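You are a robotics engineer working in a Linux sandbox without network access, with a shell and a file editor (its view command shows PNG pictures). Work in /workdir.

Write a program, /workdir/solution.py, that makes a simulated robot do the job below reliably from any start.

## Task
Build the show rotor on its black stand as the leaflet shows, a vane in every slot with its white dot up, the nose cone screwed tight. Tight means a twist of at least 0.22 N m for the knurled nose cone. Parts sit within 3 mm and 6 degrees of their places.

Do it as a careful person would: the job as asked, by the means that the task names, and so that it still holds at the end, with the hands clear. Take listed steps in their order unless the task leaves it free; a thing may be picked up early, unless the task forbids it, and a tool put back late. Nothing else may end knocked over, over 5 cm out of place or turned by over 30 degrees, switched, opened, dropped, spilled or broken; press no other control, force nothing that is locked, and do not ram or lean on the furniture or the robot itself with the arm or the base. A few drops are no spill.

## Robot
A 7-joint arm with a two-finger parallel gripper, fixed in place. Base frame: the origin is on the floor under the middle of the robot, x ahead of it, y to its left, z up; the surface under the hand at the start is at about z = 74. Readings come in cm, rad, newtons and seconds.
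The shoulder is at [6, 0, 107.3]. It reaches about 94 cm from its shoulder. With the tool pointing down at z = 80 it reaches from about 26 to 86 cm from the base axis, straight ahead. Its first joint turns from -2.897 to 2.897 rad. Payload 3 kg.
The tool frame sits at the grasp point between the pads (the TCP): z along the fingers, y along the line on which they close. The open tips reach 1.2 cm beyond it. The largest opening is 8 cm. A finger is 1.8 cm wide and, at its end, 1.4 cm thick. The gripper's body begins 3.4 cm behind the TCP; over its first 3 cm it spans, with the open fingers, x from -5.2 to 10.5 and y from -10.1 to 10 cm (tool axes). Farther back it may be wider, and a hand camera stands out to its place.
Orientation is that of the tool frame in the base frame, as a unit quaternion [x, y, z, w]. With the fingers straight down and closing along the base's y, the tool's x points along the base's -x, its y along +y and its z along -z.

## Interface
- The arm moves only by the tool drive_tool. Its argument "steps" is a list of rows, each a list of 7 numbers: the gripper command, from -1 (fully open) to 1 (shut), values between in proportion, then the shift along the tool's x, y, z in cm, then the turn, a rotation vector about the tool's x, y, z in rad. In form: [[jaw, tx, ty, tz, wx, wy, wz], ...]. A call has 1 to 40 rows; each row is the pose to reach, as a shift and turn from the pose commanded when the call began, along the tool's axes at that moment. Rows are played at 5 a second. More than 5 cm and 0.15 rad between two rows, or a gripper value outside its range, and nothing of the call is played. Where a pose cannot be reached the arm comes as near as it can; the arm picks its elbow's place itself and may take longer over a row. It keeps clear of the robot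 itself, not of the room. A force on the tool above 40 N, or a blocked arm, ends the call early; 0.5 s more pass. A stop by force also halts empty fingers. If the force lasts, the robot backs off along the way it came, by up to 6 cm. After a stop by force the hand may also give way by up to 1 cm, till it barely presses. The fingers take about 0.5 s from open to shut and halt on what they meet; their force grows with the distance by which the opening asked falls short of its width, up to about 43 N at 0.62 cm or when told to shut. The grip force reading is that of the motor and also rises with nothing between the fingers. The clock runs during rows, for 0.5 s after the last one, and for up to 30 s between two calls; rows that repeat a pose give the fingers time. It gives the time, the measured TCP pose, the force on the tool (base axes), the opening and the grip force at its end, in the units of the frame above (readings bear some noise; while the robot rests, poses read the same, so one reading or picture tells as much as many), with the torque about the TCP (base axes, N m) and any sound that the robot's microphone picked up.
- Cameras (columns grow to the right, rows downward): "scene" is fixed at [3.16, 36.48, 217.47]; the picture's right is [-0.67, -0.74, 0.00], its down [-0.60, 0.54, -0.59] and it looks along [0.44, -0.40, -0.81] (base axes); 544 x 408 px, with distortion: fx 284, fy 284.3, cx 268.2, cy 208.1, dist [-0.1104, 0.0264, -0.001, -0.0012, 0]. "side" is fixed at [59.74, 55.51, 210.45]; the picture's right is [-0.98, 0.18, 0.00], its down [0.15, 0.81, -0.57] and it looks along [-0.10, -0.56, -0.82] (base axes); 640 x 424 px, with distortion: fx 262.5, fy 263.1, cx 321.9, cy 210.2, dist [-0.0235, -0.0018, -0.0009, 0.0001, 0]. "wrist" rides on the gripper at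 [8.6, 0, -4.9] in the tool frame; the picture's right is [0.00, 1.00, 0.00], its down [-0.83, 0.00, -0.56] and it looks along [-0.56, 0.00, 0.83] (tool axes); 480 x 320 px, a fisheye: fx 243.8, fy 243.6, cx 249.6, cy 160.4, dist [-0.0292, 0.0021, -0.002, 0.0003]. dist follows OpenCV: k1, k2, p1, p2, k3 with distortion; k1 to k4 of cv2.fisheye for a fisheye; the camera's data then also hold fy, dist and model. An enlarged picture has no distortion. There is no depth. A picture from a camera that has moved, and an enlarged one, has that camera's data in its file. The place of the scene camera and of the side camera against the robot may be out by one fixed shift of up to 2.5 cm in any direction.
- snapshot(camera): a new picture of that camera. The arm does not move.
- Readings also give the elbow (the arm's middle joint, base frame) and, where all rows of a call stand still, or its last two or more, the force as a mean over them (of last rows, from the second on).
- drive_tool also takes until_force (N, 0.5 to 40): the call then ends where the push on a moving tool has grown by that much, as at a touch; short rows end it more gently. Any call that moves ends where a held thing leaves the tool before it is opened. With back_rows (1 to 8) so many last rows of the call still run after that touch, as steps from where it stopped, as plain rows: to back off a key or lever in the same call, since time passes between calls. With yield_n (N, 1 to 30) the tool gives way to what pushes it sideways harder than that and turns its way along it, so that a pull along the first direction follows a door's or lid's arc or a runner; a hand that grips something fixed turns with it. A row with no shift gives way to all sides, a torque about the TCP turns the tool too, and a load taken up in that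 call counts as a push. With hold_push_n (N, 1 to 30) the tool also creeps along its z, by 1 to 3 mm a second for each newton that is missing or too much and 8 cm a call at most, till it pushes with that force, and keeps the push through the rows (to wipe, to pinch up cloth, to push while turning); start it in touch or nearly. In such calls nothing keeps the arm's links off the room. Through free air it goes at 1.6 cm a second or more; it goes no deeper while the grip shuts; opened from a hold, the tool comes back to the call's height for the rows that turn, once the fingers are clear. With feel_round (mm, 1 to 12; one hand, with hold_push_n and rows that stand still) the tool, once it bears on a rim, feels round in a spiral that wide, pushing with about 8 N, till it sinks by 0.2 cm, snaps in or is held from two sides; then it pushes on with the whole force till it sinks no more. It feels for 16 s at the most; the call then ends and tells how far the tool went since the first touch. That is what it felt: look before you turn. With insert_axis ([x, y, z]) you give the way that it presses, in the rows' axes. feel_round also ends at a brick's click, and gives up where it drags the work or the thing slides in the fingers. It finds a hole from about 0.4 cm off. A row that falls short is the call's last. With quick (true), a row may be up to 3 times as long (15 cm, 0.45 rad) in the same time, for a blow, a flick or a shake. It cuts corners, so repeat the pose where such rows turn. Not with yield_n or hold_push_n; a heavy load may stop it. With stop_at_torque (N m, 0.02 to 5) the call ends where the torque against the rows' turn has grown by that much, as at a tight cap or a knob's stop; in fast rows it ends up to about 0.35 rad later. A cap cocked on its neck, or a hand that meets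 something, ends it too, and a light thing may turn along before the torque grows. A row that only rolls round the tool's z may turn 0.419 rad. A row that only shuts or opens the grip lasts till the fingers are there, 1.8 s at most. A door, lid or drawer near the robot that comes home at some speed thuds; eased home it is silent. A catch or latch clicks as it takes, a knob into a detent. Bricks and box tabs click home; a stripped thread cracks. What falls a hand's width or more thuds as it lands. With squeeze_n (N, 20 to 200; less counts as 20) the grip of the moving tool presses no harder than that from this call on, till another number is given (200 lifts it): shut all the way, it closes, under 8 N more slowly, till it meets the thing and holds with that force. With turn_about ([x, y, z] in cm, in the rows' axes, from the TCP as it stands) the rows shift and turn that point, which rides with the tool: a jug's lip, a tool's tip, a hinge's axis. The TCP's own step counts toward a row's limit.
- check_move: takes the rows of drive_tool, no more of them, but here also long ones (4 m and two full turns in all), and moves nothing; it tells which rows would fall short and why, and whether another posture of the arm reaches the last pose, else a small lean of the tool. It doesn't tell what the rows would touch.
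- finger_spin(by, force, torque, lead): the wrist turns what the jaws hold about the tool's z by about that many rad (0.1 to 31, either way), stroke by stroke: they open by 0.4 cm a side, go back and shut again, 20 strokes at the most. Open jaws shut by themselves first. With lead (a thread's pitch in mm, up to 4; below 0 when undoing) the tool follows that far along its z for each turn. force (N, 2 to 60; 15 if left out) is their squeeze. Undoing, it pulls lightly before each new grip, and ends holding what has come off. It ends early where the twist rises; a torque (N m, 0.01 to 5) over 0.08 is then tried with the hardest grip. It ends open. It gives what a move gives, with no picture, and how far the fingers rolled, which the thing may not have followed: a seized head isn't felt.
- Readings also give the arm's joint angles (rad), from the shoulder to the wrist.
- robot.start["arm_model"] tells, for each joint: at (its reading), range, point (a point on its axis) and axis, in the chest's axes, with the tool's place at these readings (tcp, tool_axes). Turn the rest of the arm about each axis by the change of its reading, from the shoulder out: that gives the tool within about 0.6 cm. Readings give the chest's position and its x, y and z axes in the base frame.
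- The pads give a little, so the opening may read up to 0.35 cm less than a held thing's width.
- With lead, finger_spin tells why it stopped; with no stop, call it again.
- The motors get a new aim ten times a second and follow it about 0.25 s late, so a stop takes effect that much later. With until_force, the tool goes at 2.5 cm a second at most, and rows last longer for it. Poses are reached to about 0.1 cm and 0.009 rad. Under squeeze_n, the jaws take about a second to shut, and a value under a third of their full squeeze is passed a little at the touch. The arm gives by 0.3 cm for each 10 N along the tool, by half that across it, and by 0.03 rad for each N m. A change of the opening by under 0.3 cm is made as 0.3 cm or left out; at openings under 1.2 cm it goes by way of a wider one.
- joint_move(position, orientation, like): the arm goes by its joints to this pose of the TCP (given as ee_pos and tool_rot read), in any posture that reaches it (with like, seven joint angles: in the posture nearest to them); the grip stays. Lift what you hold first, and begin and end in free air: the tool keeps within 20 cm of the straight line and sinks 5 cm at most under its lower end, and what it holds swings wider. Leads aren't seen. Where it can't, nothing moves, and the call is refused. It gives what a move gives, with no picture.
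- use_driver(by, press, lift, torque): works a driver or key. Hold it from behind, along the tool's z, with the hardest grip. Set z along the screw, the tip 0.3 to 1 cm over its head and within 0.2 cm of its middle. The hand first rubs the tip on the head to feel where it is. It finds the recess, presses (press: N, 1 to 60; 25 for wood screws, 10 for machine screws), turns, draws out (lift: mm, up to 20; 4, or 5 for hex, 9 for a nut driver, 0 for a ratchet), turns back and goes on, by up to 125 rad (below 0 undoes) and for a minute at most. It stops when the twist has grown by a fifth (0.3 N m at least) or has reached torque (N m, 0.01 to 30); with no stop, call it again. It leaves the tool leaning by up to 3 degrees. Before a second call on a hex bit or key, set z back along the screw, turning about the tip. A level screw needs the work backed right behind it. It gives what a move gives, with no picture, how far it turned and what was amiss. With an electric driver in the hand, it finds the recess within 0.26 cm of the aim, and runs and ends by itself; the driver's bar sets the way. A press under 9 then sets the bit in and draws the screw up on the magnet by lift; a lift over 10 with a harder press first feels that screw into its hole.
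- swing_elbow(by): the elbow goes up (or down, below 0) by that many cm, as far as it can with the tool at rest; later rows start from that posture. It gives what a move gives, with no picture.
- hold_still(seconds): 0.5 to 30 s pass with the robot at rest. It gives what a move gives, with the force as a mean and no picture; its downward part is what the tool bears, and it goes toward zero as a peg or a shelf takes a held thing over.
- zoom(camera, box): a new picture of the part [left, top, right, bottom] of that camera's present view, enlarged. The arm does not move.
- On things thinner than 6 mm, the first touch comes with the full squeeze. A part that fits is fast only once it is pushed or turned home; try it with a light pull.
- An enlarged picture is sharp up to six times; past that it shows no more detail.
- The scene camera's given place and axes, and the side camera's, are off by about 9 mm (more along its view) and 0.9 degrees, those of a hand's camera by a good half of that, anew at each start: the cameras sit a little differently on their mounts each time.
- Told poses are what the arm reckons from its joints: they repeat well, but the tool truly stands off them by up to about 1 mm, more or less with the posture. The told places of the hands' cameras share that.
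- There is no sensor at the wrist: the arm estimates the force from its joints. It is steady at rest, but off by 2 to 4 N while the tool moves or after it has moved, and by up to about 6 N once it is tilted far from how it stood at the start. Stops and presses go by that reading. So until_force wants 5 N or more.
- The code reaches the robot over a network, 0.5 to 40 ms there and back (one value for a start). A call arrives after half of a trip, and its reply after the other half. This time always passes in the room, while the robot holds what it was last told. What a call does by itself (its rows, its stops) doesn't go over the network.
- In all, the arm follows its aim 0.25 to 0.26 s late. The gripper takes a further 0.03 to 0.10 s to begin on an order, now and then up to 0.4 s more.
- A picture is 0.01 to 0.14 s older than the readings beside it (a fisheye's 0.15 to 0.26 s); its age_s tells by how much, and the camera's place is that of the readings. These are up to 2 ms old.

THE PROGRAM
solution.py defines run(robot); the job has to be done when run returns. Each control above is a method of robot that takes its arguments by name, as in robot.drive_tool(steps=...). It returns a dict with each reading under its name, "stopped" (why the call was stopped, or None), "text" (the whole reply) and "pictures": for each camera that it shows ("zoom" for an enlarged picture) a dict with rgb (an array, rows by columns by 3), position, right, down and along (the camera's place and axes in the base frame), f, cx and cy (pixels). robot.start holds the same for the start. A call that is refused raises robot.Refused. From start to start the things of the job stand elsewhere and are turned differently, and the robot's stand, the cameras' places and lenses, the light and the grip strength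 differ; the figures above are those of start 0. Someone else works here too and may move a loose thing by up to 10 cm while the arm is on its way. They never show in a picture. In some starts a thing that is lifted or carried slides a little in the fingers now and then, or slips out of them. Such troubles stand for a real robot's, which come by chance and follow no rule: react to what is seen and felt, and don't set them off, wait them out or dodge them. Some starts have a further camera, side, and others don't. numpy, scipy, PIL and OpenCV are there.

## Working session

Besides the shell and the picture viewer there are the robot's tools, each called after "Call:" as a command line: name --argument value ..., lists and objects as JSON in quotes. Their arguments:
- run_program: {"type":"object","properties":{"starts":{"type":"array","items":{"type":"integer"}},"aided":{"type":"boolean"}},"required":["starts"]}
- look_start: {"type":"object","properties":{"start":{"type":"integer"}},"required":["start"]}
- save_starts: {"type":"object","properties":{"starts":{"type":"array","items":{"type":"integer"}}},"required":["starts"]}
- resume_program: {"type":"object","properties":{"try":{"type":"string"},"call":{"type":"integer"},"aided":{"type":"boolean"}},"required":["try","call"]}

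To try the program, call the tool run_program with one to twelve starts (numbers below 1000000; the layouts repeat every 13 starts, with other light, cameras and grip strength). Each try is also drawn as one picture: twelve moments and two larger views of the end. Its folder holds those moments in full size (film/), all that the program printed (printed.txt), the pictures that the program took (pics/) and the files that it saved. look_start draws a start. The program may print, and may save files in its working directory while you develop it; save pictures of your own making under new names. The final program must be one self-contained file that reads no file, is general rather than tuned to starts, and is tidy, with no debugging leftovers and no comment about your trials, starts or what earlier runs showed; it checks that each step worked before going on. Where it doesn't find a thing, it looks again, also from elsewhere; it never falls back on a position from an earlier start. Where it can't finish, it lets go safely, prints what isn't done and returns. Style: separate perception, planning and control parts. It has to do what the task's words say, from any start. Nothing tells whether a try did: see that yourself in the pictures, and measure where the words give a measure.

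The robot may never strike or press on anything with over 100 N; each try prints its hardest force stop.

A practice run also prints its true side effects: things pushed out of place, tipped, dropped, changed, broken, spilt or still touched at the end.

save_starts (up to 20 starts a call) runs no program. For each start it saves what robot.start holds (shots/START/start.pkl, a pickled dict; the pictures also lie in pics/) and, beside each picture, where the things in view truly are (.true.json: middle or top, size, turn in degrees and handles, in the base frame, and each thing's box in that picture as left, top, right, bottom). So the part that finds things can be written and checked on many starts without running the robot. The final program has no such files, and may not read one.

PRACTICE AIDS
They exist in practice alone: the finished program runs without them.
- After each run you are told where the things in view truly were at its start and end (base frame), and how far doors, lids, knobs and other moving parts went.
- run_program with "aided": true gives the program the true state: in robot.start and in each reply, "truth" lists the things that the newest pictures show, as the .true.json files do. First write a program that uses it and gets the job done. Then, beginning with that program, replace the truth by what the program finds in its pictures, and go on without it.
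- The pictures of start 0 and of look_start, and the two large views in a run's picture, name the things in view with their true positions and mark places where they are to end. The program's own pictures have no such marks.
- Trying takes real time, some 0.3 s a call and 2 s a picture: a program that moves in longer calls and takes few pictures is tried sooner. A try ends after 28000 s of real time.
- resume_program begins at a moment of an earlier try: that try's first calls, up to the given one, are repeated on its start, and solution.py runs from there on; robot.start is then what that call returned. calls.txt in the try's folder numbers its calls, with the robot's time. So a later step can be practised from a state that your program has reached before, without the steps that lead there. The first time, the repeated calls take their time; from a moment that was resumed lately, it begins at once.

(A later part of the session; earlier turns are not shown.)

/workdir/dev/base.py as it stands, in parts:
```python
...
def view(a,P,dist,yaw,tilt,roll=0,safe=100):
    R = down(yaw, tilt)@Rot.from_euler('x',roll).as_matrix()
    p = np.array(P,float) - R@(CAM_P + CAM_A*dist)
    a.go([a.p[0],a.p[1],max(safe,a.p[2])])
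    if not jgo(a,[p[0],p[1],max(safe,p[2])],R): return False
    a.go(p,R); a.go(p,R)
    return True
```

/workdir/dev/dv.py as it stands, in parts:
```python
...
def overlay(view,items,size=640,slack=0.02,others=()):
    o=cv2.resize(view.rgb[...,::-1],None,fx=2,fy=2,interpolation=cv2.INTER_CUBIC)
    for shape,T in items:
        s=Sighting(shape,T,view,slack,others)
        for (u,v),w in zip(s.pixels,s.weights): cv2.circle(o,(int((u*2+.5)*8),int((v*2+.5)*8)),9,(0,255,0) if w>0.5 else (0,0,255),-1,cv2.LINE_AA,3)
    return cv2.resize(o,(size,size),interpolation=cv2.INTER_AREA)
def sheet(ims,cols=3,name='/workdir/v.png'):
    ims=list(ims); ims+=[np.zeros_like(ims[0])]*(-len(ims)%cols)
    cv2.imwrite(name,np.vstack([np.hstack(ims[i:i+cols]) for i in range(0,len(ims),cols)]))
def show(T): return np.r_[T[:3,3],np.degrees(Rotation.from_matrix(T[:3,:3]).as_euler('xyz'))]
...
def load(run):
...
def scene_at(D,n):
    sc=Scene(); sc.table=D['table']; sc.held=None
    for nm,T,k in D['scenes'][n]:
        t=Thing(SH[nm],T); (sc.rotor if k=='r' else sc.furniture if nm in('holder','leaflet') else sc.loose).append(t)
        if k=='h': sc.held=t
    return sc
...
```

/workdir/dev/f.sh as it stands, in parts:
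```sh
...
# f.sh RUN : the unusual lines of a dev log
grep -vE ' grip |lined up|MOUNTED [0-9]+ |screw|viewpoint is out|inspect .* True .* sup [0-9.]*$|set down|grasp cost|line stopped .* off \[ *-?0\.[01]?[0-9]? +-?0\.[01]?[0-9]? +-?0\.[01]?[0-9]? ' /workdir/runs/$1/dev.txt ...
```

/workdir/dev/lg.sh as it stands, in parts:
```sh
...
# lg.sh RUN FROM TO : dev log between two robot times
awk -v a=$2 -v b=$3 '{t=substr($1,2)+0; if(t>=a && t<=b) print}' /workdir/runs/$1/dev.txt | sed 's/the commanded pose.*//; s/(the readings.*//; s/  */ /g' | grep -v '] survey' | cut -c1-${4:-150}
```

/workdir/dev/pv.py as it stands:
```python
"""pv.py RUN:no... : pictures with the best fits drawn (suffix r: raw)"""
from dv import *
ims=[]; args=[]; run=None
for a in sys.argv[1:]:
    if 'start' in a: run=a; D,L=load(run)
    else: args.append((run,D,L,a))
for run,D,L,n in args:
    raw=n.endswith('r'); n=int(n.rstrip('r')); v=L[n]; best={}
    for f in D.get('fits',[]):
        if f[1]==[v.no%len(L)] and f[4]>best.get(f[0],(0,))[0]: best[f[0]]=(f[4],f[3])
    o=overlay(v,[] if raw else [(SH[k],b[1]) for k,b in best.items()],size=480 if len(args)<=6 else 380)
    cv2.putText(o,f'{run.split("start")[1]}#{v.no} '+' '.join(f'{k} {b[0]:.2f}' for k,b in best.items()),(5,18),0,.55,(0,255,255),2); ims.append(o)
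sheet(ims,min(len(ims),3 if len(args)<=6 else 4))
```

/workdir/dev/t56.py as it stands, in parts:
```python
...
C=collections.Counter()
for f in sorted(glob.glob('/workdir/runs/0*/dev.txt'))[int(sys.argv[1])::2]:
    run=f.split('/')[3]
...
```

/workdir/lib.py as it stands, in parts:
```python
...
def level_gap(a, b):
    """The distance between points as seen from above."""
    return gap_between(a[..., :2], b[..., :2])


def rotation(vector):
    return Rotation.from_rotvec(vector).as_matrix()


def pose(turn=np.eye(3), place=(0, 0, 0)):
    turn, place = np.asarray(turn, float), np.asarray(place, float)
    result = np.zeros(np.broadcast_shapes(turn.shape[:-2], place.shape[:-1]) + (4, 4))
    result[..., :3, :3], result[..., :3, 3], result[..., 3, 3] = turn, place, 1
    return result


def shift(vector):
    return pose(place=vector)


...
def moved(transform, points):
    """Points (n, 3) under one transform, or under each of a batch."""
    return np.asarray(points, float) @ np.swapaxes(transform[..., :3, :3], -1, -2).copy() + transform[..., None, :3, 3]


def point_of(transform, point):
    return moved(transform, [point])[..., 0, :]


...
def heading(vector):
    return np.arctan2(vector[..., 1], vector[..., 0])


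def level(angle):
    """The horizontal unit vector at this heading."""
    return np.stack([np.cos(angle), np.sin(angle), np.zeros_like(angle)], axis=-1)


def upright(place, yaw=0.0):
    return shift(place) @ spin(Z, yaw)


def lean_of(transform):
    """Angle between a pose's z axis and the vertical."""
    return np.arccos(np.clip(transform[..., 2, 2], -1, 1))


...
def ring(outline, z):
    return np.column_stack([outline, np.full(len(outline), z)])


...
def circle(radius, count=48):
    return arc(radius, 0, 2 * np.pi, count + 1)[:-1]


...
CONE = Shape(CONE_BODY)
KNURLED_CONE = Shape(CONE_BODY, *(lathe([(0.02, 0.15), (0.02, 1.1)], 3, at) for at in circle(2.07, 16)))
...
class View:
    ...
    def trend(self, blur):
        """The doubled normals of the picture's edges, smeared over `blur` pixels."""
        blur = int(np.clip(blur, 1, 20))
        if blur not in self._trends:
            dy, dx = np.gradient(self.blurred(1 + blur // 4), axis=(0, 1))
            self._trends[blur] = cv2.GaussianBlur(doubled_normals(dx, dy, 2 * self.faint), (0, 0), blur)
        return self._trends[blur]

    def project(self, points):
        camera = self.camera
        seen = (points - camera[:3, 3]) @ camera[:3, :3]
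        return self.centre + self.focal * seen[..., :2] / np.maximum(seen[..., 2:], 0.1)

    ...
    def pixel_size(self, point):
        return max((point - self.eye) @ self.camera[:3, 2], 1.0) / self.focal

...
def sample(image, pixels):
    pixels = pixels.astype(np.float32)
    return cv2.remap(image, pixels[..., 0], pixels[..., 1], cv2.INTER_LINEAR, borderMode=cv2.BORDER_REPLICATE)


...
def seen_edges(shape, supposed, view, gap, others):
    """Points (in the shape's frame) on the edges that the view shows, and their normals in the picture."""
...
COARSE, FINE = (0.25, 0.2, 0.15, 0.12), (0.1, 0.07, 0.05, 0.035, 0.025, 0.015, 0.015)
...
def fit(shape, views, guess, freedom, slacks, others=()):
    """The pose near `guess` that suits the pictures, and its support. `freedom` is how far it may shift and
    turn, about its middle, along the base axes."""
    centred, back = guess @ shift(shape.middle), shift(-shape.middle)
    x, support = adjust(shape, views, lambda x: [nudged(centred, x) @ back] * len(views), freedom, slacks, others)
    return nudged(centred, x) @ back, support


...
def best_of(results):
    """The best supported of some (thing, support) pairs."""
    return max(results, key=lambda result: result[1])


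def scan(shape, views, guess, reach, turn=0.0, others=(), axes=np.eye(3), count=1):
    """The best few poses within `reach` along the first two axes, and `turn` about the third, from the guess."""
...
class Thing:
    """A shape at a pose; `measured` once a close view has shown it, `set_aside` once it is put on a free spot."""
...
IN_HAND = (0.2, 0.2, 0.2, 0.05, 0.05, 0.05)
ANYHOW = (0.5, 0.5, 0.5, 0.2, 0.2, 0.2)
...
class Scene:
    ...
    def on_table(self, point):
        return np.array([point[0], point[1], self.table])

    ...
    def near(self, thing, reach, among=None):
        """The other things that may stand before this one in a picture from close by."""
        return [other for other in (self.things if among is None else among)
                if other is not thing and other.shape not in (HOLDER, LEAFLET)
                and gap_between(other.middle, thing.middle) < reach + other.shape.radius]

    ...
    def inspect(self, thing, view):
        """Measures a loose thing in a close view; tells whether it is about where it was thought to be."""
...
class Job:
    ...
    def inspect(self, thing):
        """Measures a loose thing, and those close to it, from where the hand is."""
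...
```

```bash
cd /workdir && for s in 45 51; do echo "--- $s"; grep -n "line stopped\|swing" runs/044_start$s/dev.txt | sed 's/the commanded pose.*off/off/' | cut -c1-200; done; grep -v " grip \|inspect.*True" runs/044_start49/dev.txt | tail -48 | sed 's/the commanded pose.*//' | cut -c1-170
```

```text
--- 45
33:[169]   line stopped in row 5: the held thing left the tool; th off [-0.03 -0.02 -0.07 -0.    0.    0.  ] F [-2.5 -0.8 -1.7] T [0.02, -0.16, 0.14] q [ 0.63  0.43  0.    2.18 -0.92  0.61 -1.56]
52:[282]   line stopped in row 8: the force on the tool changed by off [-0.17  0.02  0.2   0.   -0.01 -0.01] F [-3.7  0.   2.5] T [-0.05, -0.23, 0.15] q [ 0.4   0.34 -0.04  2.45 -0.61  0.3  -1.88]
73:[348]   line stopped in row 4: the force on the tool changed by off [-0.01  0.02  1.66 -0.   -0.    0.  ] F [-2.1 -0.2 -0.1] T [0.07, -0.19, 0.14] q [ 1.04  0.41 -0.69  2.45  1.09  0.32  1.61]
87:[389]   line stopped in row 8: the force on the tool changed by off [ 0.02 -0.25  0.79  0.   -0.   -0.  ] F [-2.3 -1.7 -1.6] T [0.06, -0.19, 0.07] q [ 0.64  0.39 -0.41  2.37  0.1   0.32  1.81]
102:[491]   line stopped in row 6: the force on the tool changed by off [0.08 0.02 1.7  0.   0.   0.  ] F [-1.3 -0.7 -1. ] T [0.2, -0.2, 0.04] q [0.17 0.36 0.03 2.36 0.46 0.35 1.36]
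115:[521]   line stopped in row 9: the force on the tool changed by off [-0.03  0.01  0.08 -0.   -0.    0.  ] F [-0.1 -0.2  0.6] T [0.08, 0.05, 0.17] q [0.15 0.49 0.02 2.14 0.36 0.55 0.81]
156:[678]   line stopped in row 4: the force on the tool changed by off [ 0.02 -0.    0.83  0.   -0.    0.  ] F [-1.8 -2.3 -0.7] T [0.35, -0.04, 0.07] q [ 0.28  0.32  0.02  2.26  0.    0.56 -0.19]
--- 51
50:[326]   line stopped in row 9: the force on the tool changed by off [-0.   -0.01  0.12 -0.   -0.   -0.  ] F [-0.7 -0.8  1. ] T [0.08, -0.1, 0.09] q [ 0.5   0.69  0.01  1.77  0.09  0.73 -1.11]
76:[404]   line stopped in row 5: the force on the tool changed by off [-0.01 -0.01  1.75  0.01 -0.    0.  ] F [-0.8 -2.  -0.4] T [0.13, -0.06, 0.08] q [ 0.48  0.42 -0.04  2.29 -0.35  0.27 -2.68]
91:[442]   line stopped in row 4: the force on the tool changed by off [-0.02 -0.02  1.75  0.   -0.   -0.  ] F [-0.8 -1.6  0. ] T [0.06, -0.08, 0.26] q [-0.46  0.62  0.76  2.21 -0.99  0.42 -3.01]
153:[630]   line stopped in row 4: the force on the tool passed its off [-0.11 -0.02  0.76  0.   -0.    0.  ] F [-0.9 -1.2  0.9] T [0.12, -0.18, 0.16] q [ 0.41  0.51  0.02  1.94 -0.01  0.7  -0.87]
[790]  #163 MOUNTED 11 yes sup 0.72
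[806]   lined up: base 0.22 corr [-0.04 -0.03 -0.41  0.   -0.   -0.02] q [ 0.8  0.5  0.   1.9 -0.   0.7  0. ]
[815]  #169 MOUNTED 12 yes sup 0.75
[827]   swing the held thing left the tool; 
[827] !! #171 the arm did not arrive (the held thing left the tool) <carry travel swing expect> 0.65
[831]  #172 MOUNTED 13 NO sup 0.29>0.57(13)
[831]  #172 MOUNTED 13 NO sup 0.29>0.57(26)
[853] !! #177 a viewpoint is out of reach <persist take_stock face_rotor travel> 
[861] survey #181 c(58,40) l(72,67) h(70,40) h(44,66)
[894]   grasp cost 20.7
[915]  set down
[941]   grasp cost 5.5
[952]   grasp cost 4.5
[958]   line stopped in row 5: the held thing left the tool; th off [ 0.03 -0.01 -0.03 -0.    0.   -0.  ] F [-1.9  2.6  1.4] T [-0.2, -0.35, -0.17] q [ 1.11  0.32  0.02  
[958] !! #186 the arm did not arrive (stopped in row 5: the held thing left the tool) <pick withdraw expect> 0.75
[965]  #187 MOUNTED 13 NO sup 0.23>0.72(5)
[965]  #187 MOUNTED 13 NO sup 0.23>0.73(16)
[1000] survey #197 c(33,47) l(72,67) h(44,66) h(70,40)
[1007]   grasp cost 8.3
[1016]   line stopped in row 4: the held thing left the tool; th off [-0.03 -0.01 -0.29 -0.   -0.   -0.  ] F [-2.4  0.5 -0.5] T [-0.01, -0.42, -0.08] q [ 1.06  0.4  -0.03
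[1016] !! #198 the arm did not arrive (stopped in row 4: the held thing left the tool) <pick withdraw expect> 0.31>0.83(57)
[1021]  #199 MOUNTED 13 NO sup 0.20>0.44(13)
[1021]  #199 MOUNTED 13 NO sup 0.20>0.59(26)
[1056] survey #211 c(36,48) l(72,67) h(44,66) h(70,40)
[1064]  #212 inspect cone False 35.57 47.62 74.24 -0.0 0.0 1.0 sup 0.25>0.60(57)
[1064] !! #212 the nose cone is not where it was <pick approach inspect> 
[1073]  #213 MOUNTED 13 NO sup 0.35>0.59(13)
[1073]  #213 MOUNTED 13 NO sup 0.35>0.59(26)
[1093] !! #218 a viewpoint is out of reach <persist take_stock face_rotor travel> 
[1104] survey #224 c(36,48) l(72,67) h(44,66) h(70,40)
[1109]  #225 inspect cone False 35.64 47.63 74.25 0.0 0.0 -1.4 sup 0.23>0.61(57)
[1109] !! #225 the nose cone is not where it was <pick approach inspect> 
[1115]  #226 MOUNTED 13 NO sup 0.37>0.70(6)
[1115]  #226 MOUNTED 13 NO sup 0.37>0.70(12)
[1226] survey #248 c(52,75) l(72,67) h(44,66) h(70,40)
[1226]   no grasp cone 52.11 74.65 74.24 0.0 -0.0 -1.1
[1226] !! #248 no part can be taken <advance mount fetch choose> 
[1261]  #249 MOUNTED 13 NO sup 0.20>0.60(13)
[1261]  #249 MOUNTED 13 NO sup 0.20>0.60(26)
[1375] survey #271 c(35,47) l(72,67) h(44,66) h(70,40)
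[1410]   grasp cost 4.6
[1419]  set down
[1454]   lined up: base 0.79 corr [ 0.08 -0.01 -0.32  0.   -0.01  0.01] q [ 0.8  0.5  0.   1.9 -0.   0.7  0. ]
[1456]   line stopped in row 5: the force on the tool changed by off [-0.08 -0.04  0.86  0.   -0.   -0.  ] F [-2.  -0.7  2.3] T [0.21, -0.35, 0.05] q [ 0.77  0.52  0.02  
[1521]   screw None rolled 16.005 z 85.96 []
[1586]   screw None rolled 16.005 z 85.59 []
[1610]   screw the twist at the wrist rose to the torque asked for rolled 1.571 z 85.42 []
[1630]  #280 MOUNTED 13 yes sup 0.69
```

```bash
cd /workdir && python3 - <<'EOF'
import sys; sys.path.insert(0,'dev')
from dv import *
D,L=load('044_start51')
print(show([T for n,T,k in D['scenes'][41] if n=='stand'][0]))
for n in (41,42,43,44,45,61,62):
    for f in D['fits']:
        if f[1]==[n] and f[0]=='stand': print(n,f[0],show(f[3]).round(2),'%.2f'%f[4])
ims=[]
for n in (41,43,45):
    fs=[f for f in D['fits'] if f[1]==[n]]; d=max([f for f in fs if f[0]=='disc'],key=lambda f:f[4]); s=max([f for f in fs if f[0]=='stand'],key=lambda f:f[4])
    ims.append(overlay(L[n],[(STAND,s[3])],480,others=[Thing(DISC,d[3])]))
sheet(ims,3)
EOF
```

```text
[62.476 26.024 73.933  0.156 -0.099 90.107]
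41 stand [62.46 25.9  73.95  0.14 -0.06 90.13] 0.70
41 stand [62.46 25.9  73.95  0.14 -0.07 90.91] 0.70
41 stand [62.46 25.9  73.95  0.14 -0.07 86.55] 0.70
42 stand [62.45 25.91 73.95  0.13 -0.05 91.1 ] 0.69
42 stand [62.45 25.91 73.94  0.13 -0.04 87.68] 0.69
42 stand [62.45 25.91 73.94  0.13 -0.05 91.53] 0.69
42 stand [62.45 25.91 73.95  0.13 -0.05 91.05] 0.69
43 stand [62.44 25.91 73.94  0.11 -0.03 87.79] 0.70
43 stand [62.44 25.91 73.93  0.11 -0.03 85.65] 0.70
43 stand [62.44 25.91 73.94  0.11 -0.03 90.81] 0.70
44 stand [62.46 25.89 73.93  0.1  -0.01 90.61] 0.70
44 stand [62.45 25.89 73.93  0.1  -0.01 87.37] 0.70
44 stand [62.45 25.89 73.93  0.1  -0.01 93.91] 0.68
44 stand [62.45 25.89 73.93  0.1  -0.01 90.97] 0.70
45 stand [62.5  25.84 73.94  0.08  0.   87.16] 0.71
45 stand [62.5  25.84 73.94  0.08 -0.   84.06] 0.71
45 stand [62.5  25.84 73.94  0.08 -0.   88.42] 0.71
61 stand [62.6  26.03 73.97  0.13 -0.08 88.85] 0.63
61 stand [62.57 25.94 73.95  0.08 -0.1  90.08] 0.67
61 stand [62.6  26.03 73.97  0.12 -0.08 87.48] 0.63
62 stand [62.59 25.95 73.96  0.02 -0.11 90.09] 0.66
62 stand [62.59 25.95 73.96  0.02 -0.11 90.18] 0.66
62 stand [62.16 25.87 73.95  0.09 -0.11 86.  ] 0.21
```

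View /workdir/v.png

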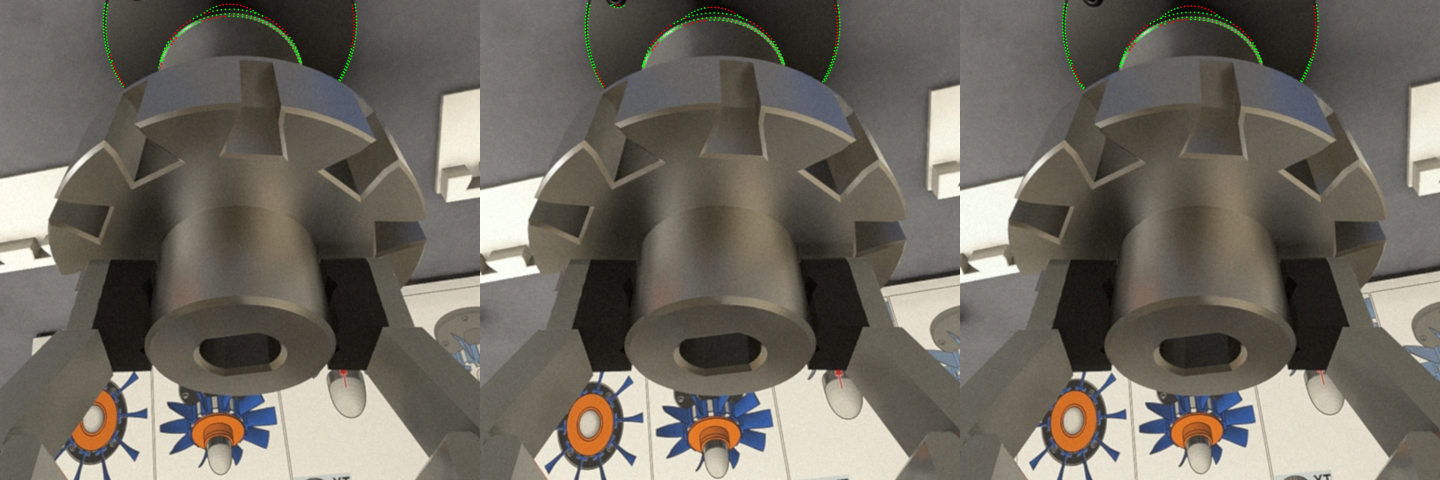

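```bash
cd /workdir && for s in 45 51; do echo "--- $s"; tail -n 12 runs/044_start$s/dev.txt | cut -c1-200; grep -i "force\|stop" runs/044_start$s/calls.txt runs/044_start$s/printed.txt | head -5; done; grep "inspect cone\| grip " runs/044_start49/dev.txt | tail -22 | cut -c1-120; python3 dev/pv.py 044_start49 186 198 212 225
```

```text
--- 45
[663]  #140 inspect cone True 41.93 -13.03 73.99 -0.1 -0.6 1.2 sup 0.73
[670]  #141 grip -0.00 0.02 1.49 -0.1 -0.7 163.8 w 3.91 sup 0.68 z 7.06
[673]  #142 grip 0.03 0.01 1.49 -0.1 0.0 163.0 w 3.91 sup 0.67 z 13.37
[675]  #143 grip 0.02 0.01 1.51 -0.3 0.2 163.0 w 3.91 sup 0.71 z 11.36
[675]   lined up: base 0.35 corr [-0.02 -0.08 -0.31  0.01 -0.   -0.01] q [ 0.3  0.3  0.   2.3 -0.   0.6 -0.2]
[678]   line stopped in row 4: the force on the tool changed by off [ 0.02 -0.    0.83  0.   -0.    0.  ] F [-1.8 -2.3 -0.7] T [0.35, -0.04, 0.07] q [ 0.28  0.32  0.02  2.26  0.    0.56 -0.19]
[678]  #144 grip 0.01 0.01 1.50 -0.4 0.7 162.9 w 3.91 sup 0.72 z 10.58
[740]   screw None rolled 16.005 z 85.66 []
[803]   screw None rolled 16.005 z 85.2 []
[819]   screw the twist at the wrist rose to the torque asked for rolled 1.117 z 85.19 []
[873]   screw the twist at the wrist rose to the torque asked for rolled 0.367 z 85.23 []
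[899]  #145 MOUNTED 13 yes sup 0.64>0.70(2)
runs/044_start45/printed.txt:Setback: the arm did not arrive (stopped in row 5: the held thing left the tool).
--- 51
[612]  #150 inspect cone True 80.94 -1.87 73.98 -0.4 -0.7 -0.5 sup 0.73
[619]  #151 grip 0.05 0.06 1.41 -0.4 -0.4 -179.8 w 3.89 sup 0.59 z 7.11
[621]  #152 grip 0.07 0.06 1.41 -0.3 -0.0 179.9 w 3.89 sup 0.57>0.57(24) z 13.56
[626]  #153 grip 0.07 0.06 1.43 -0.3 0.4 -179.9 w 3.89 sup 0.60 z 11.32
[628]  #154 grip 0.08 0.06 1.41 -0.5 0.2 180.0 w 3.89 sup 0.62 z 11.31
[628]   lined up: base 0.74 corr [-0.02  0.07 -0.24 -0.    0.01 -0.01] q [ 0.4  0.5  0.   1.9 -0.   0.7 -0.9]
[630]   line stopped in row 4: the force on the tool passed its off [-0.11 -0.02  0.76  0.   -0.    0.  ] F [-0.9 -1.2  0.9] T [0.12, -0.18, 0.16] q [ 0.41  0.51  0.02  1.94 -0.01  0.7  -0.87]
[630]  #155 grip 0.18 0.05 1.41 -0.7 0.4 179.8 w 3.9 sup 0.62 z 10.56
[694]   screw None rolled 16.005 z 85.55 []
[758]   screw None rolled 16.005 z 85.23 []
[774]   screw the twist at the wrist rose to the torque asked for rolled 1.414 z 85.19 []
[797]  #156 MOUNTED 13 yes sup 0.74
[802]  #165 grip 0.04 0.16 1.75 0.1 -0.8 -121.3 w 4.69 sup 0.78 z 7.06
[804]  #166 grip 0.04 0.15 1.75 0.1 -0.8 -122.0 w 4.69 sup 0.79 z 13.32
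[806]  #167 grip 0.04 0.16 1.74 0.1 -0.8 -122.3 w 4.69 sup 0.79 z 11.26
[811]  #168 grip 0.05 0.16 1.74 0.1 -0.7 -122.0 w 4.69 sup 0.80 z 7.77
[818]  #170 inspect cone True 66.53 29.27 74.25 0.6 -0.9 -2.8 sup 0.69
[825]  #171 grip 0.07 0.10 1.40 -0.1 -1.2 -147.4 w 3.93 sup 0.65 z 7.03
[894]  #182 inspect cone True 56.05 38.93 76.56 -106.1 37.1 -62.2 sup 0.54>0.75(60)
[915]  #183 grip -0.34 -0.80 1.82 -93.1 19.2 172.2 w 4.26 sup 0.31>0.52(26) z 9.23
[926]  #184 grip -0.38 -0.79 1.83 -92.7 19.2 171.2 w 4.22 sup 0.58 z 6.27
[941]  #185 inspect cone True 29.12 46.72 76.04 97.5 1.0 20.1 sup 0.29>0.66(59)
[952]  #186 inspect cone True 29.16 46.48 76.31 98.8 3.9 20.8 sup 0.75
[1007]  #198 inspect cone True 34.80 47.04 76.38 127.5 -73.7 -108.3 sup 0.31>0.83(57)
[1064]  #212 inspect cone False 35.57 47.62 74.24 -0.0 0.0 1.0 sup 0.25>0.60(57)
[1109]  #225 inspect cone False 35.64 47.63 74.25 0.0 0.0 -1.4 sup 0.23>0.61(57)
[1410]  #272 inspect cone True 36.57 47.63 76.09 -119.2 -74.8 133.3 sup 0.37>0.64(58)
[1419]  #273 grip -0.43 0.05 1.18 -0.5 54.8 -14.3 w 3.93 sup 0.58>0.58(26) z 9.38
[1431]  #274 grip -0.42 0.06 1.35 -0.1 56.7 -13.6 w 3.89 sup 0.61 z 4.86
[1443]  #275 inspect cone True 29.41 46.01 74.37 1.0 -0.3 1.2 sup 0.75
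[1449]  #276 grip 0.04 0.17 1.54 -0.1 -0.7 -121.0 w 3.89 sup 0.67 z 7.02
[1452]  #277 grip 0.05 0.17 1.55 0.2 -0.6 -121.7 w 3.89 sup 0.68 z 13.39
[1454]  #278 grip 0.04 0.16 1.56 0.3 -0.7 -121.5 w 3.89 sup 0.71 z 11.27
[1456]  #279 grip 0.05 0.18 1.58 0.3 -0.1 -121.2 w 3.89 sup 0.71 z 10.50
```

View /workdir/v.png

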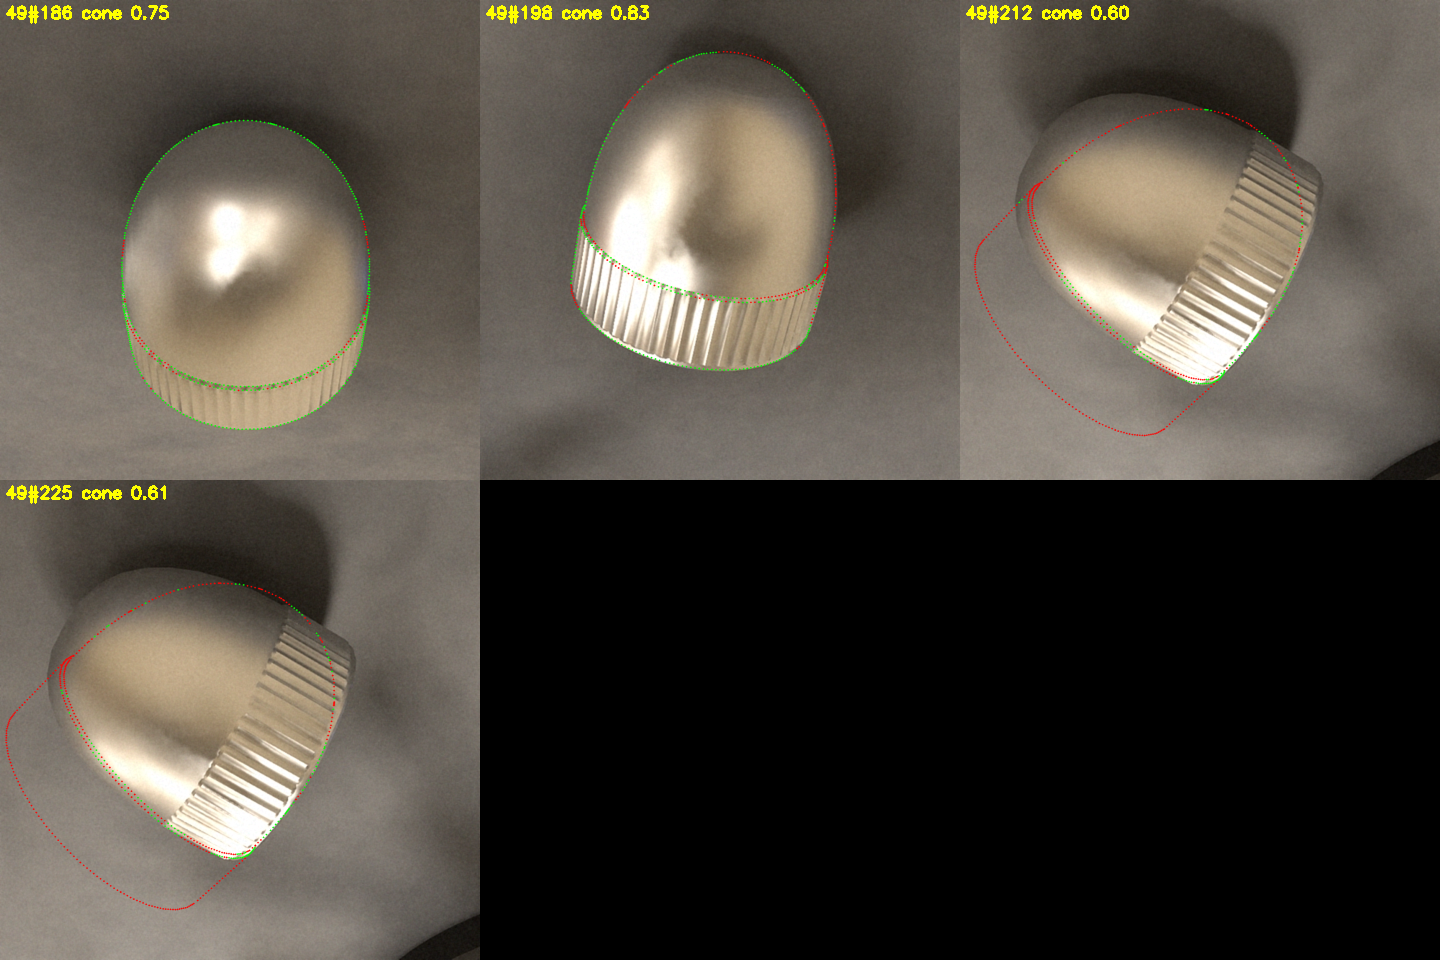

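```bash
cd /workdir && grep -c "line stopped.*left the tool" runs/0{15,21,34,44}_start*/dev.txt | grep -v ":0" | tr '\n' ' '; python3 - <<'EOF'
import sys; sys.path.insert(0,'dev')
from dv import *
D,L=load('044_start49')
for n in (212,):
    for f in D['fits']:
        if f[1]==[n]:
            g,r=f[2],f[3]; print(n,'g',point_of(g,CONE.middle).round(1),'%4.0f %4.0f'%(np.degrees(heading(g[:3,2])),np.degrees(lean_of(g))),'->',point_of(r,CONE.middle).round(1),'%4.0f %4.0f'%(np.degrees(heading(r[:3,2])),np.degrees(lean_of(r))),'%.2f'%f[4])
r=[f for f in D['fits'] if f[1]==[272]]; r=max(r[-14:],key=lambda f:f[4])[3]; print(point_of(r,CONE.middle),np.degrees(heading(r[:3,2])),np.degrees(lean_of(r)))
EOF
```

```text
runs/015_start14/dev.txt:1 runs/015_start18/dev.txt:2 runs/015_start23/dev.txt:4 runs/015_start25/dev.txt:1 runs/021_start29/dev.txt:1 runs/021_start31/dev.txt:1 runs/044_start43/dev.txt:1 runs/044_start45/dev.txt:1 runs/044_start46/dev.txt:1 runs/044_start48/dev.txt:1 runs/044_start49/dev.txt:3 212 g [35.6 46.8 76.3]   12    0 -> [35.6 46.8 76.3]  -22    0 0.25
212 g [35.  48.2 76.3]   12    0 -> [34.9 48.2 76.3]   45    0 0.21
212 g [34.4 48.2 76.3]   12    0 -> [34.5 48.2 76.3]  -26    0 0.19
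212 g [35.4 47.2 76.3]   12    0 -> [35.4 47.2 76.3]   36    0 0.27
212 g [35.5 47.  76.3]   12    0 -> [35.4 47.2 76.4]   73    0 0.26
212 g [35.7 47.3 76.3]   12    0 -> [35.6 47.3 76.2]   79    0 0.24
212 g [35.4 47.2 76.3]   99    0 -> [35.4 47.2 76.3]   40    0 0.26
212 g [35.7 47.5 76.2]   94    1 -> [35.7 47.4 76.1]   90    1 0.21
212 g [34.8 47.2 76.1]   91    1 -> [34.9 47.1 76.1]  112    1 0.20
212 g [35.5 47.5 76.3]  -99    1 -> [35.5 47.4 76.2]  -82    1 0.21
212 g [35.6 47.3 76.2]   89    1 -> [35.5 47.2 76.2]   91    1 0.25
212 g [35.1 47.2 76.3]  -12    0 -> [35.2 47.1 76.2]  -28    0 0.23
212 g [35.2 47.2 76.4] -121    1 -> [35.3 47.2 76.3] -125    1 0.26
212 g [35.7 47.4 76.3]   26    1 -> [35.7 47.3 76.3]   30    1 0.25
212 g [35.8 47.6 76.3]   75    1 -> [35.9 47.4 76.2]   75    1 0.20
212 g [35.  47.3 76.3] -155    0 -> [35.2 47.3 76.3] -159    0 0.23
212 g [35.3 47.  76.4]   45    1 -> [35.3 46.9 76.5]   36    1 0.26
212 g [35.8 47.6 76.3]   80    2 -> [35.8 47.5 76.3]   79    2 0.20
212 g [35.6 47.4 76.3]    0    0 -> [35.6 47.2 76.1] -130    7 0.58
212 g [35.1 46.1 76.3]  -90   99 -> [35.1 46.1 76.2]  -88  102 0.49
212 g [35.6 46.1 76.3]  -75   99 -> [35.6 45.9 76.2]  -73   98 0.50
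212 g [36.1 46.1 76.3]  -60   99 -> [36.1 45.8 75.8]  -61   99 0.47
212 g [36.6 46.1 76.3]  -45   99 -> [36.6 46.  76.1]  -46   99 0.43
212 g [36.1 47.1 76.3]  -30   99 -> [36.  47.  76.1]  -32  102 0.53
212 g [36.3 47.4 76.3]  -15   99 -> [36.3 47.4 76.3]  -16  100 0.46
212 g [36.3 48.6 76.3]   -0   99 -> [36.2 48.7 76.6]   -1   99 0.42
212 g [36.8 47.9 76.3]   15   99 -> [36.9 47.8 76.3]   11   99 0.49
212 g [35.6 46.9 76.3]   30   99 -> [35.7 46.7 76.1]   31  100 0.37
212 g [35.6 46.9 76.3]   45   99 -> [35.6 46.8 76.2]   46  103 0.45
212 g [35.3 48.9 76.3]   60   99 -> [35.4 48.8 76.4]   60   98 0.44
212 g [35.6 48.6 76.3]   75   99 -> [35.6 48.6 76.3]   72  100 0.46
212 g [35.3 47.1 76.3]   90   99 -> [35.  47.4 76.8]   91  101 0.59
212 g [35.3 47.4 76.3]  105   99 -> [35.1 47.5 76.7]   94   98 0.59
212 g [35.1 47.6 76.3]  120   99 -> [35.  47.5 76.2]  112   97 0.55
212 g [34.8 47.9 76.3]  135   99 -> [34.8 47.7 76.1]  136   90 0.57
212 g [34.3 48.1 76.3]  150   99 -> [34.4 48.1 76.4]  144  104 0.49
212 g [34.1 47.9 76.3]  165   99 -> [34.2 47.6 75.9]  169   94 0.53
212 g [34.3 46.9 76.3]  180   99 -> [34.6 46.8 76.3] -170  102 0.53
212 g [34.8 46.4 76.3] -165   99 -> [35.  46.3 76.1] -165  105 0.53
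212 g [34.1 48.4 76.3] -150   99 -> [34.1 48.5 76.3] -157  100 0.47
212 g [34.1 48.1 76.3] -135   99 -> [34.1 48.  76.3] -134   97 0.49
212 g [34.6 47.6 76.3] -120   99 -> [34.5 47.7 76.4] -124   99 0.47
212 g [35.1 46.1 76.3] -105   99 -> [35.  46.2 76.2] -106  101 0.45
212 g [35.  47.4 76.8]   91  101 -> [34.9 47.6 77. ]   90  101 0.60
212 g [34.9 47.6 77. ]   90  101 -> [34.8 47.6 77. ]   89  102 0.30
212 g [34.9 47.6 77.2]   91  102 -> [34.8 47.6 77. ]   90  104 0.29
212 g [35.2 47.8 76.9]   89  111 -> [35.3 47.4 76.2]   87  109 0.29
212 g [34.8 47.3 75.9]   84  113 -> [34.8 47.4 75.9]   85  113 0.21
212 g [35.4 47.7 76.2]   88  101 -> [35.4 47.5 76.1]   86  105 0.26
212 g [35.6 47.4 76. ]   87  115 -> [35.6 47.2 75.7]   85  117 0.28
212 g [35.1 47.3 76.2]   89  106 -> [35.1 47.4 76.4]   90  108 0.28
212 g [35.2 47.4 76.4]   94  101 -> [35.  47.5 76.6]   97  102 0.31
212 g [35.4 47.7 76.7]  110  102 -> [35.4 47.5 76.6]  110  107 0.25
212 g [35.5 47.8 76.7]  101  109 -> [35.5 47.6 76.7]   98  114 0.17
212 g [34.7 47.6 76.7]   92   98 -> [34.7 47.6 77.2]   87  108 0.32
212 g [34.6 47.3 77.6]   86  111 -> [34.6 47.4 77.6]   86  108 0.18
212 g [35.1 47.9 77.3]   91  120 -> [35.1 47.7 77.2]   92  124 0.20
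[34.534 47.407 75.867] -166.2150140281778 98.33165192644509
```

```bash
cd /workdir/dev && cat > t58.py <<'EOF'
from dv import *
import glob,re
cases=[]
for f in sorted(glob.glob('/workdir/runs/0*/dev.txt')):
    run=f.split('/')[3]
    if int(run[:3])<15 or not os.path.exists(f.replace('dev.txt','log.pkl')): continue
    txt=open(f).read(); ms=list(re.finditer(r'#(\d+) inspect cone (\w+) (\S+) (\S+) (\S+) (\S+) (\S+) (\S+) sup (\S+)',txt))
    for i,m in enumerate(ms):
        P=lambda m:pose(Rotation.from_euler('xyz',[float(m[k]) for k in (6,7,8)],degrees=True).as_matrix(),[float(m[k]) for k in (3,4,5)])
        T=P(m)
        if m[2]=='False':
            nxt=[x for x in ms[i+1:] if x[2]=='True']
            if not nxt or level_gap(point_of(P(nxt[0]),CONE.middle),point_of(T,CONE.middle))>2.5: continue
            T=P(nxt[0])
        if lean_of(T)>.5: cases.append((run,int(m[1]),T,m[2],m[9]))
out=[];ims=[]
for run,n,T,ok,sup in cases:
    D,L=load(run); v=L[n]; sc=scene_at(D,n); me=[t for t in sc.loose if t.shape is CONE]
    others=sc.near(me[0],8) if me else []
    T,s=fit(CONE,[v],T,IN_HAND,COARSE[1:]+FINE,others); out.append((run,n,T,s)); im=overlay(v,[(CONE,T)],200,others=others); cv2.putText(im,f'{len(out)-1} {s:.2f}',(2,14),0,.5,(0,255,255),1); ims.append(im)
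pickle.dump(out,open('/tmp/cones.pkl','wb')); sheet(ims,8); print(len(out))
EOF
python3 t58.py
```

```text
28
```

View /workdir/v.png

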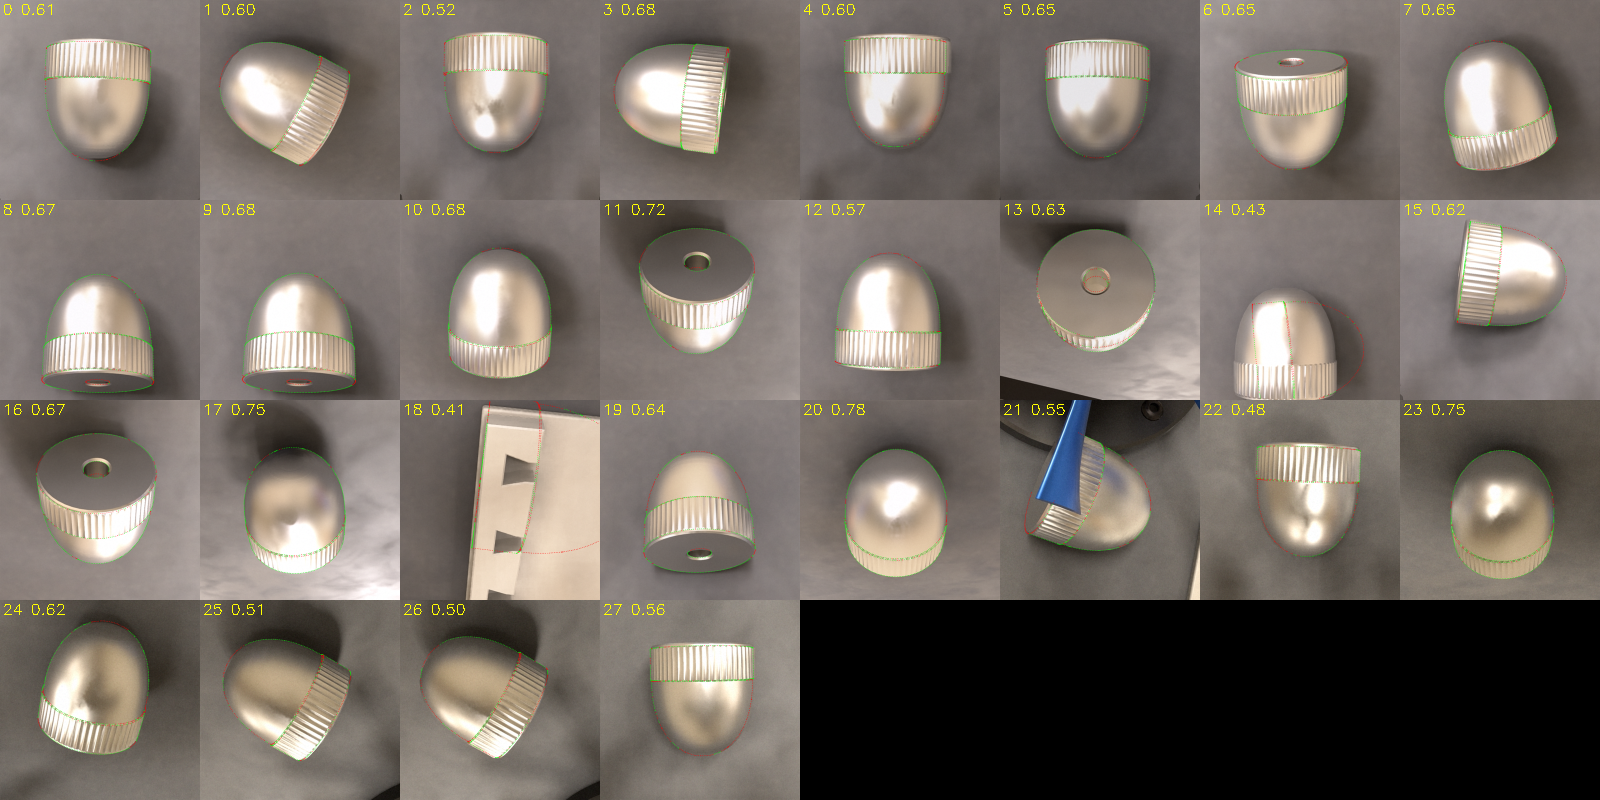

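```bash
cd /workdir/dev && cat > t59.py <<'EOF'
from dv import *
cases=[c for i,c in enumerate(pickle.load(open('/tmp/cones.pkl','rb'))) if i not in (14,18)]
def agree(shape,view,T,others,blur):
    pts,nrm=seen_edges(shape,T,view,shape.radius/14,others)
    if not len(pts): return 0
    tr=view.trend(blur/view.pixel_size(point_of(T,shape.middle)))
    return float((sample(tr,view.project(moved(T,pts))[None])[0]*level(2*heading(nrm))[:,:2]).sum()/(len(pts)+10))
def make(count,rank,keep,blur=.08):
    def tp(shape,views,middle,others):
        looks,tilt,n=KNURLED_CONE,1.73,24
        turns=pose(rotation(np.vstack([np.zeros(3),tilt*ring(circle(1,n),0)])),middle); poses=turns@shift(-shape.middle); view=views[0]
        gs=[g for at in poses for g in scan(looks,[view],at,1.5,0,others,count=count)]
        if rank=='pre':
            gs=sorted(gs,key=lambda g:-agree(looks,view,g,others,.15))[:keep]; fits=[fit(shape,[view],g,ANYHOW,COARSE,others) for g in gs]
        else:
            fits=[fit(shape,[view],g,ANYHOW,COARSE,others) for g in gs]
            fits=sorted(fits,key=(lambda f:-f[1]) if rank=='sup' else (lambda f:-agree(looks,view,f[0],others,blur)))[:keep]
        return best_of(fit(shape,views,f[0],ANYHOW,COARSE[2:]+FINE,others) for f in fits)
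    return tp
V={'old':lib.topple,'sup1x6':make(1,'sup',6),'sup2x8':make(2,'sup',8),'agr2x4':make(2,'agr',4),'pre3x10':make(3,'pre',10),'agr1x4':make(1,'agr',4)}
for name in sys.argv[1:]:
    lib.topple=V[name]; rng=np.random.default_rng(0); bad=[]; t0=time.time(); k=0
    for i,(run,n,T,s) in enumerate(cases):
        D,L=load(run); v=L[n]
        for rep in range(3):
            sc=scene_at(D,n); me=[t for t in sc.loose if t.shape is CONE][0]
            me.pose=upright(sc.on_table(point_of(T,CONE.middle))+np.r_[rng.normal(size=2)*.7,.2]); ok=sc.inspect(me,v); k+=1
            d=np.linalg.norm(me.middle-point_of(T,CONE.middle)); a=np.arccos(np.clip(me.pose[:3,2]@T[:3,2],-1,1))
            if not ok or d>.7 or a>.25: bad.append(f'{i}{"W" if ok else "n"}')
    print(name,len(bad),'/',k,bad,'%.1fs'%((time.time()-t0)/k),flush=True)
EOF
(timeout 570 python3 t59.py old agr2x4 > /tmp/a.txt 2>&1 & timeout 570 python3 t59.py pre3x10 sup1x6 > /tmp/b.txt 2>&1; wait); cat /tmp/a.txt /tmp/b.txt
```

```text
old 24 / 78 ['0n', '1W', '2W', '2W', '4W', '12W', '12W', '16W', '18W', '18W', '19n', '19n', '20W', '20n', '21n', '21n', '21n', '23n', '23n', '23n', '24n', '24n', '24n', '25W'] 2.7s
agr2x4 10 / 78 ['0n', '2W', '4W', '12W', '12W', '20W', '20n', '21W', '23n', '24n'] 3.4s
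pre3x10 12 / 78 ['0n', '1n', '2W', '12W', '12W', '18W', '18W', '20W', '20n', '21W', '21W', '21W'] 3.2s
sup1x6 20 / 78 ['0n', '1n', '2W', '2W', '4W', '8n', '12W', '12W', '18W', '18W', '20W', '20n', '21W', '21W', '21W', '23n', '23n', '24n', '24n', '24n'] 2.9s
```

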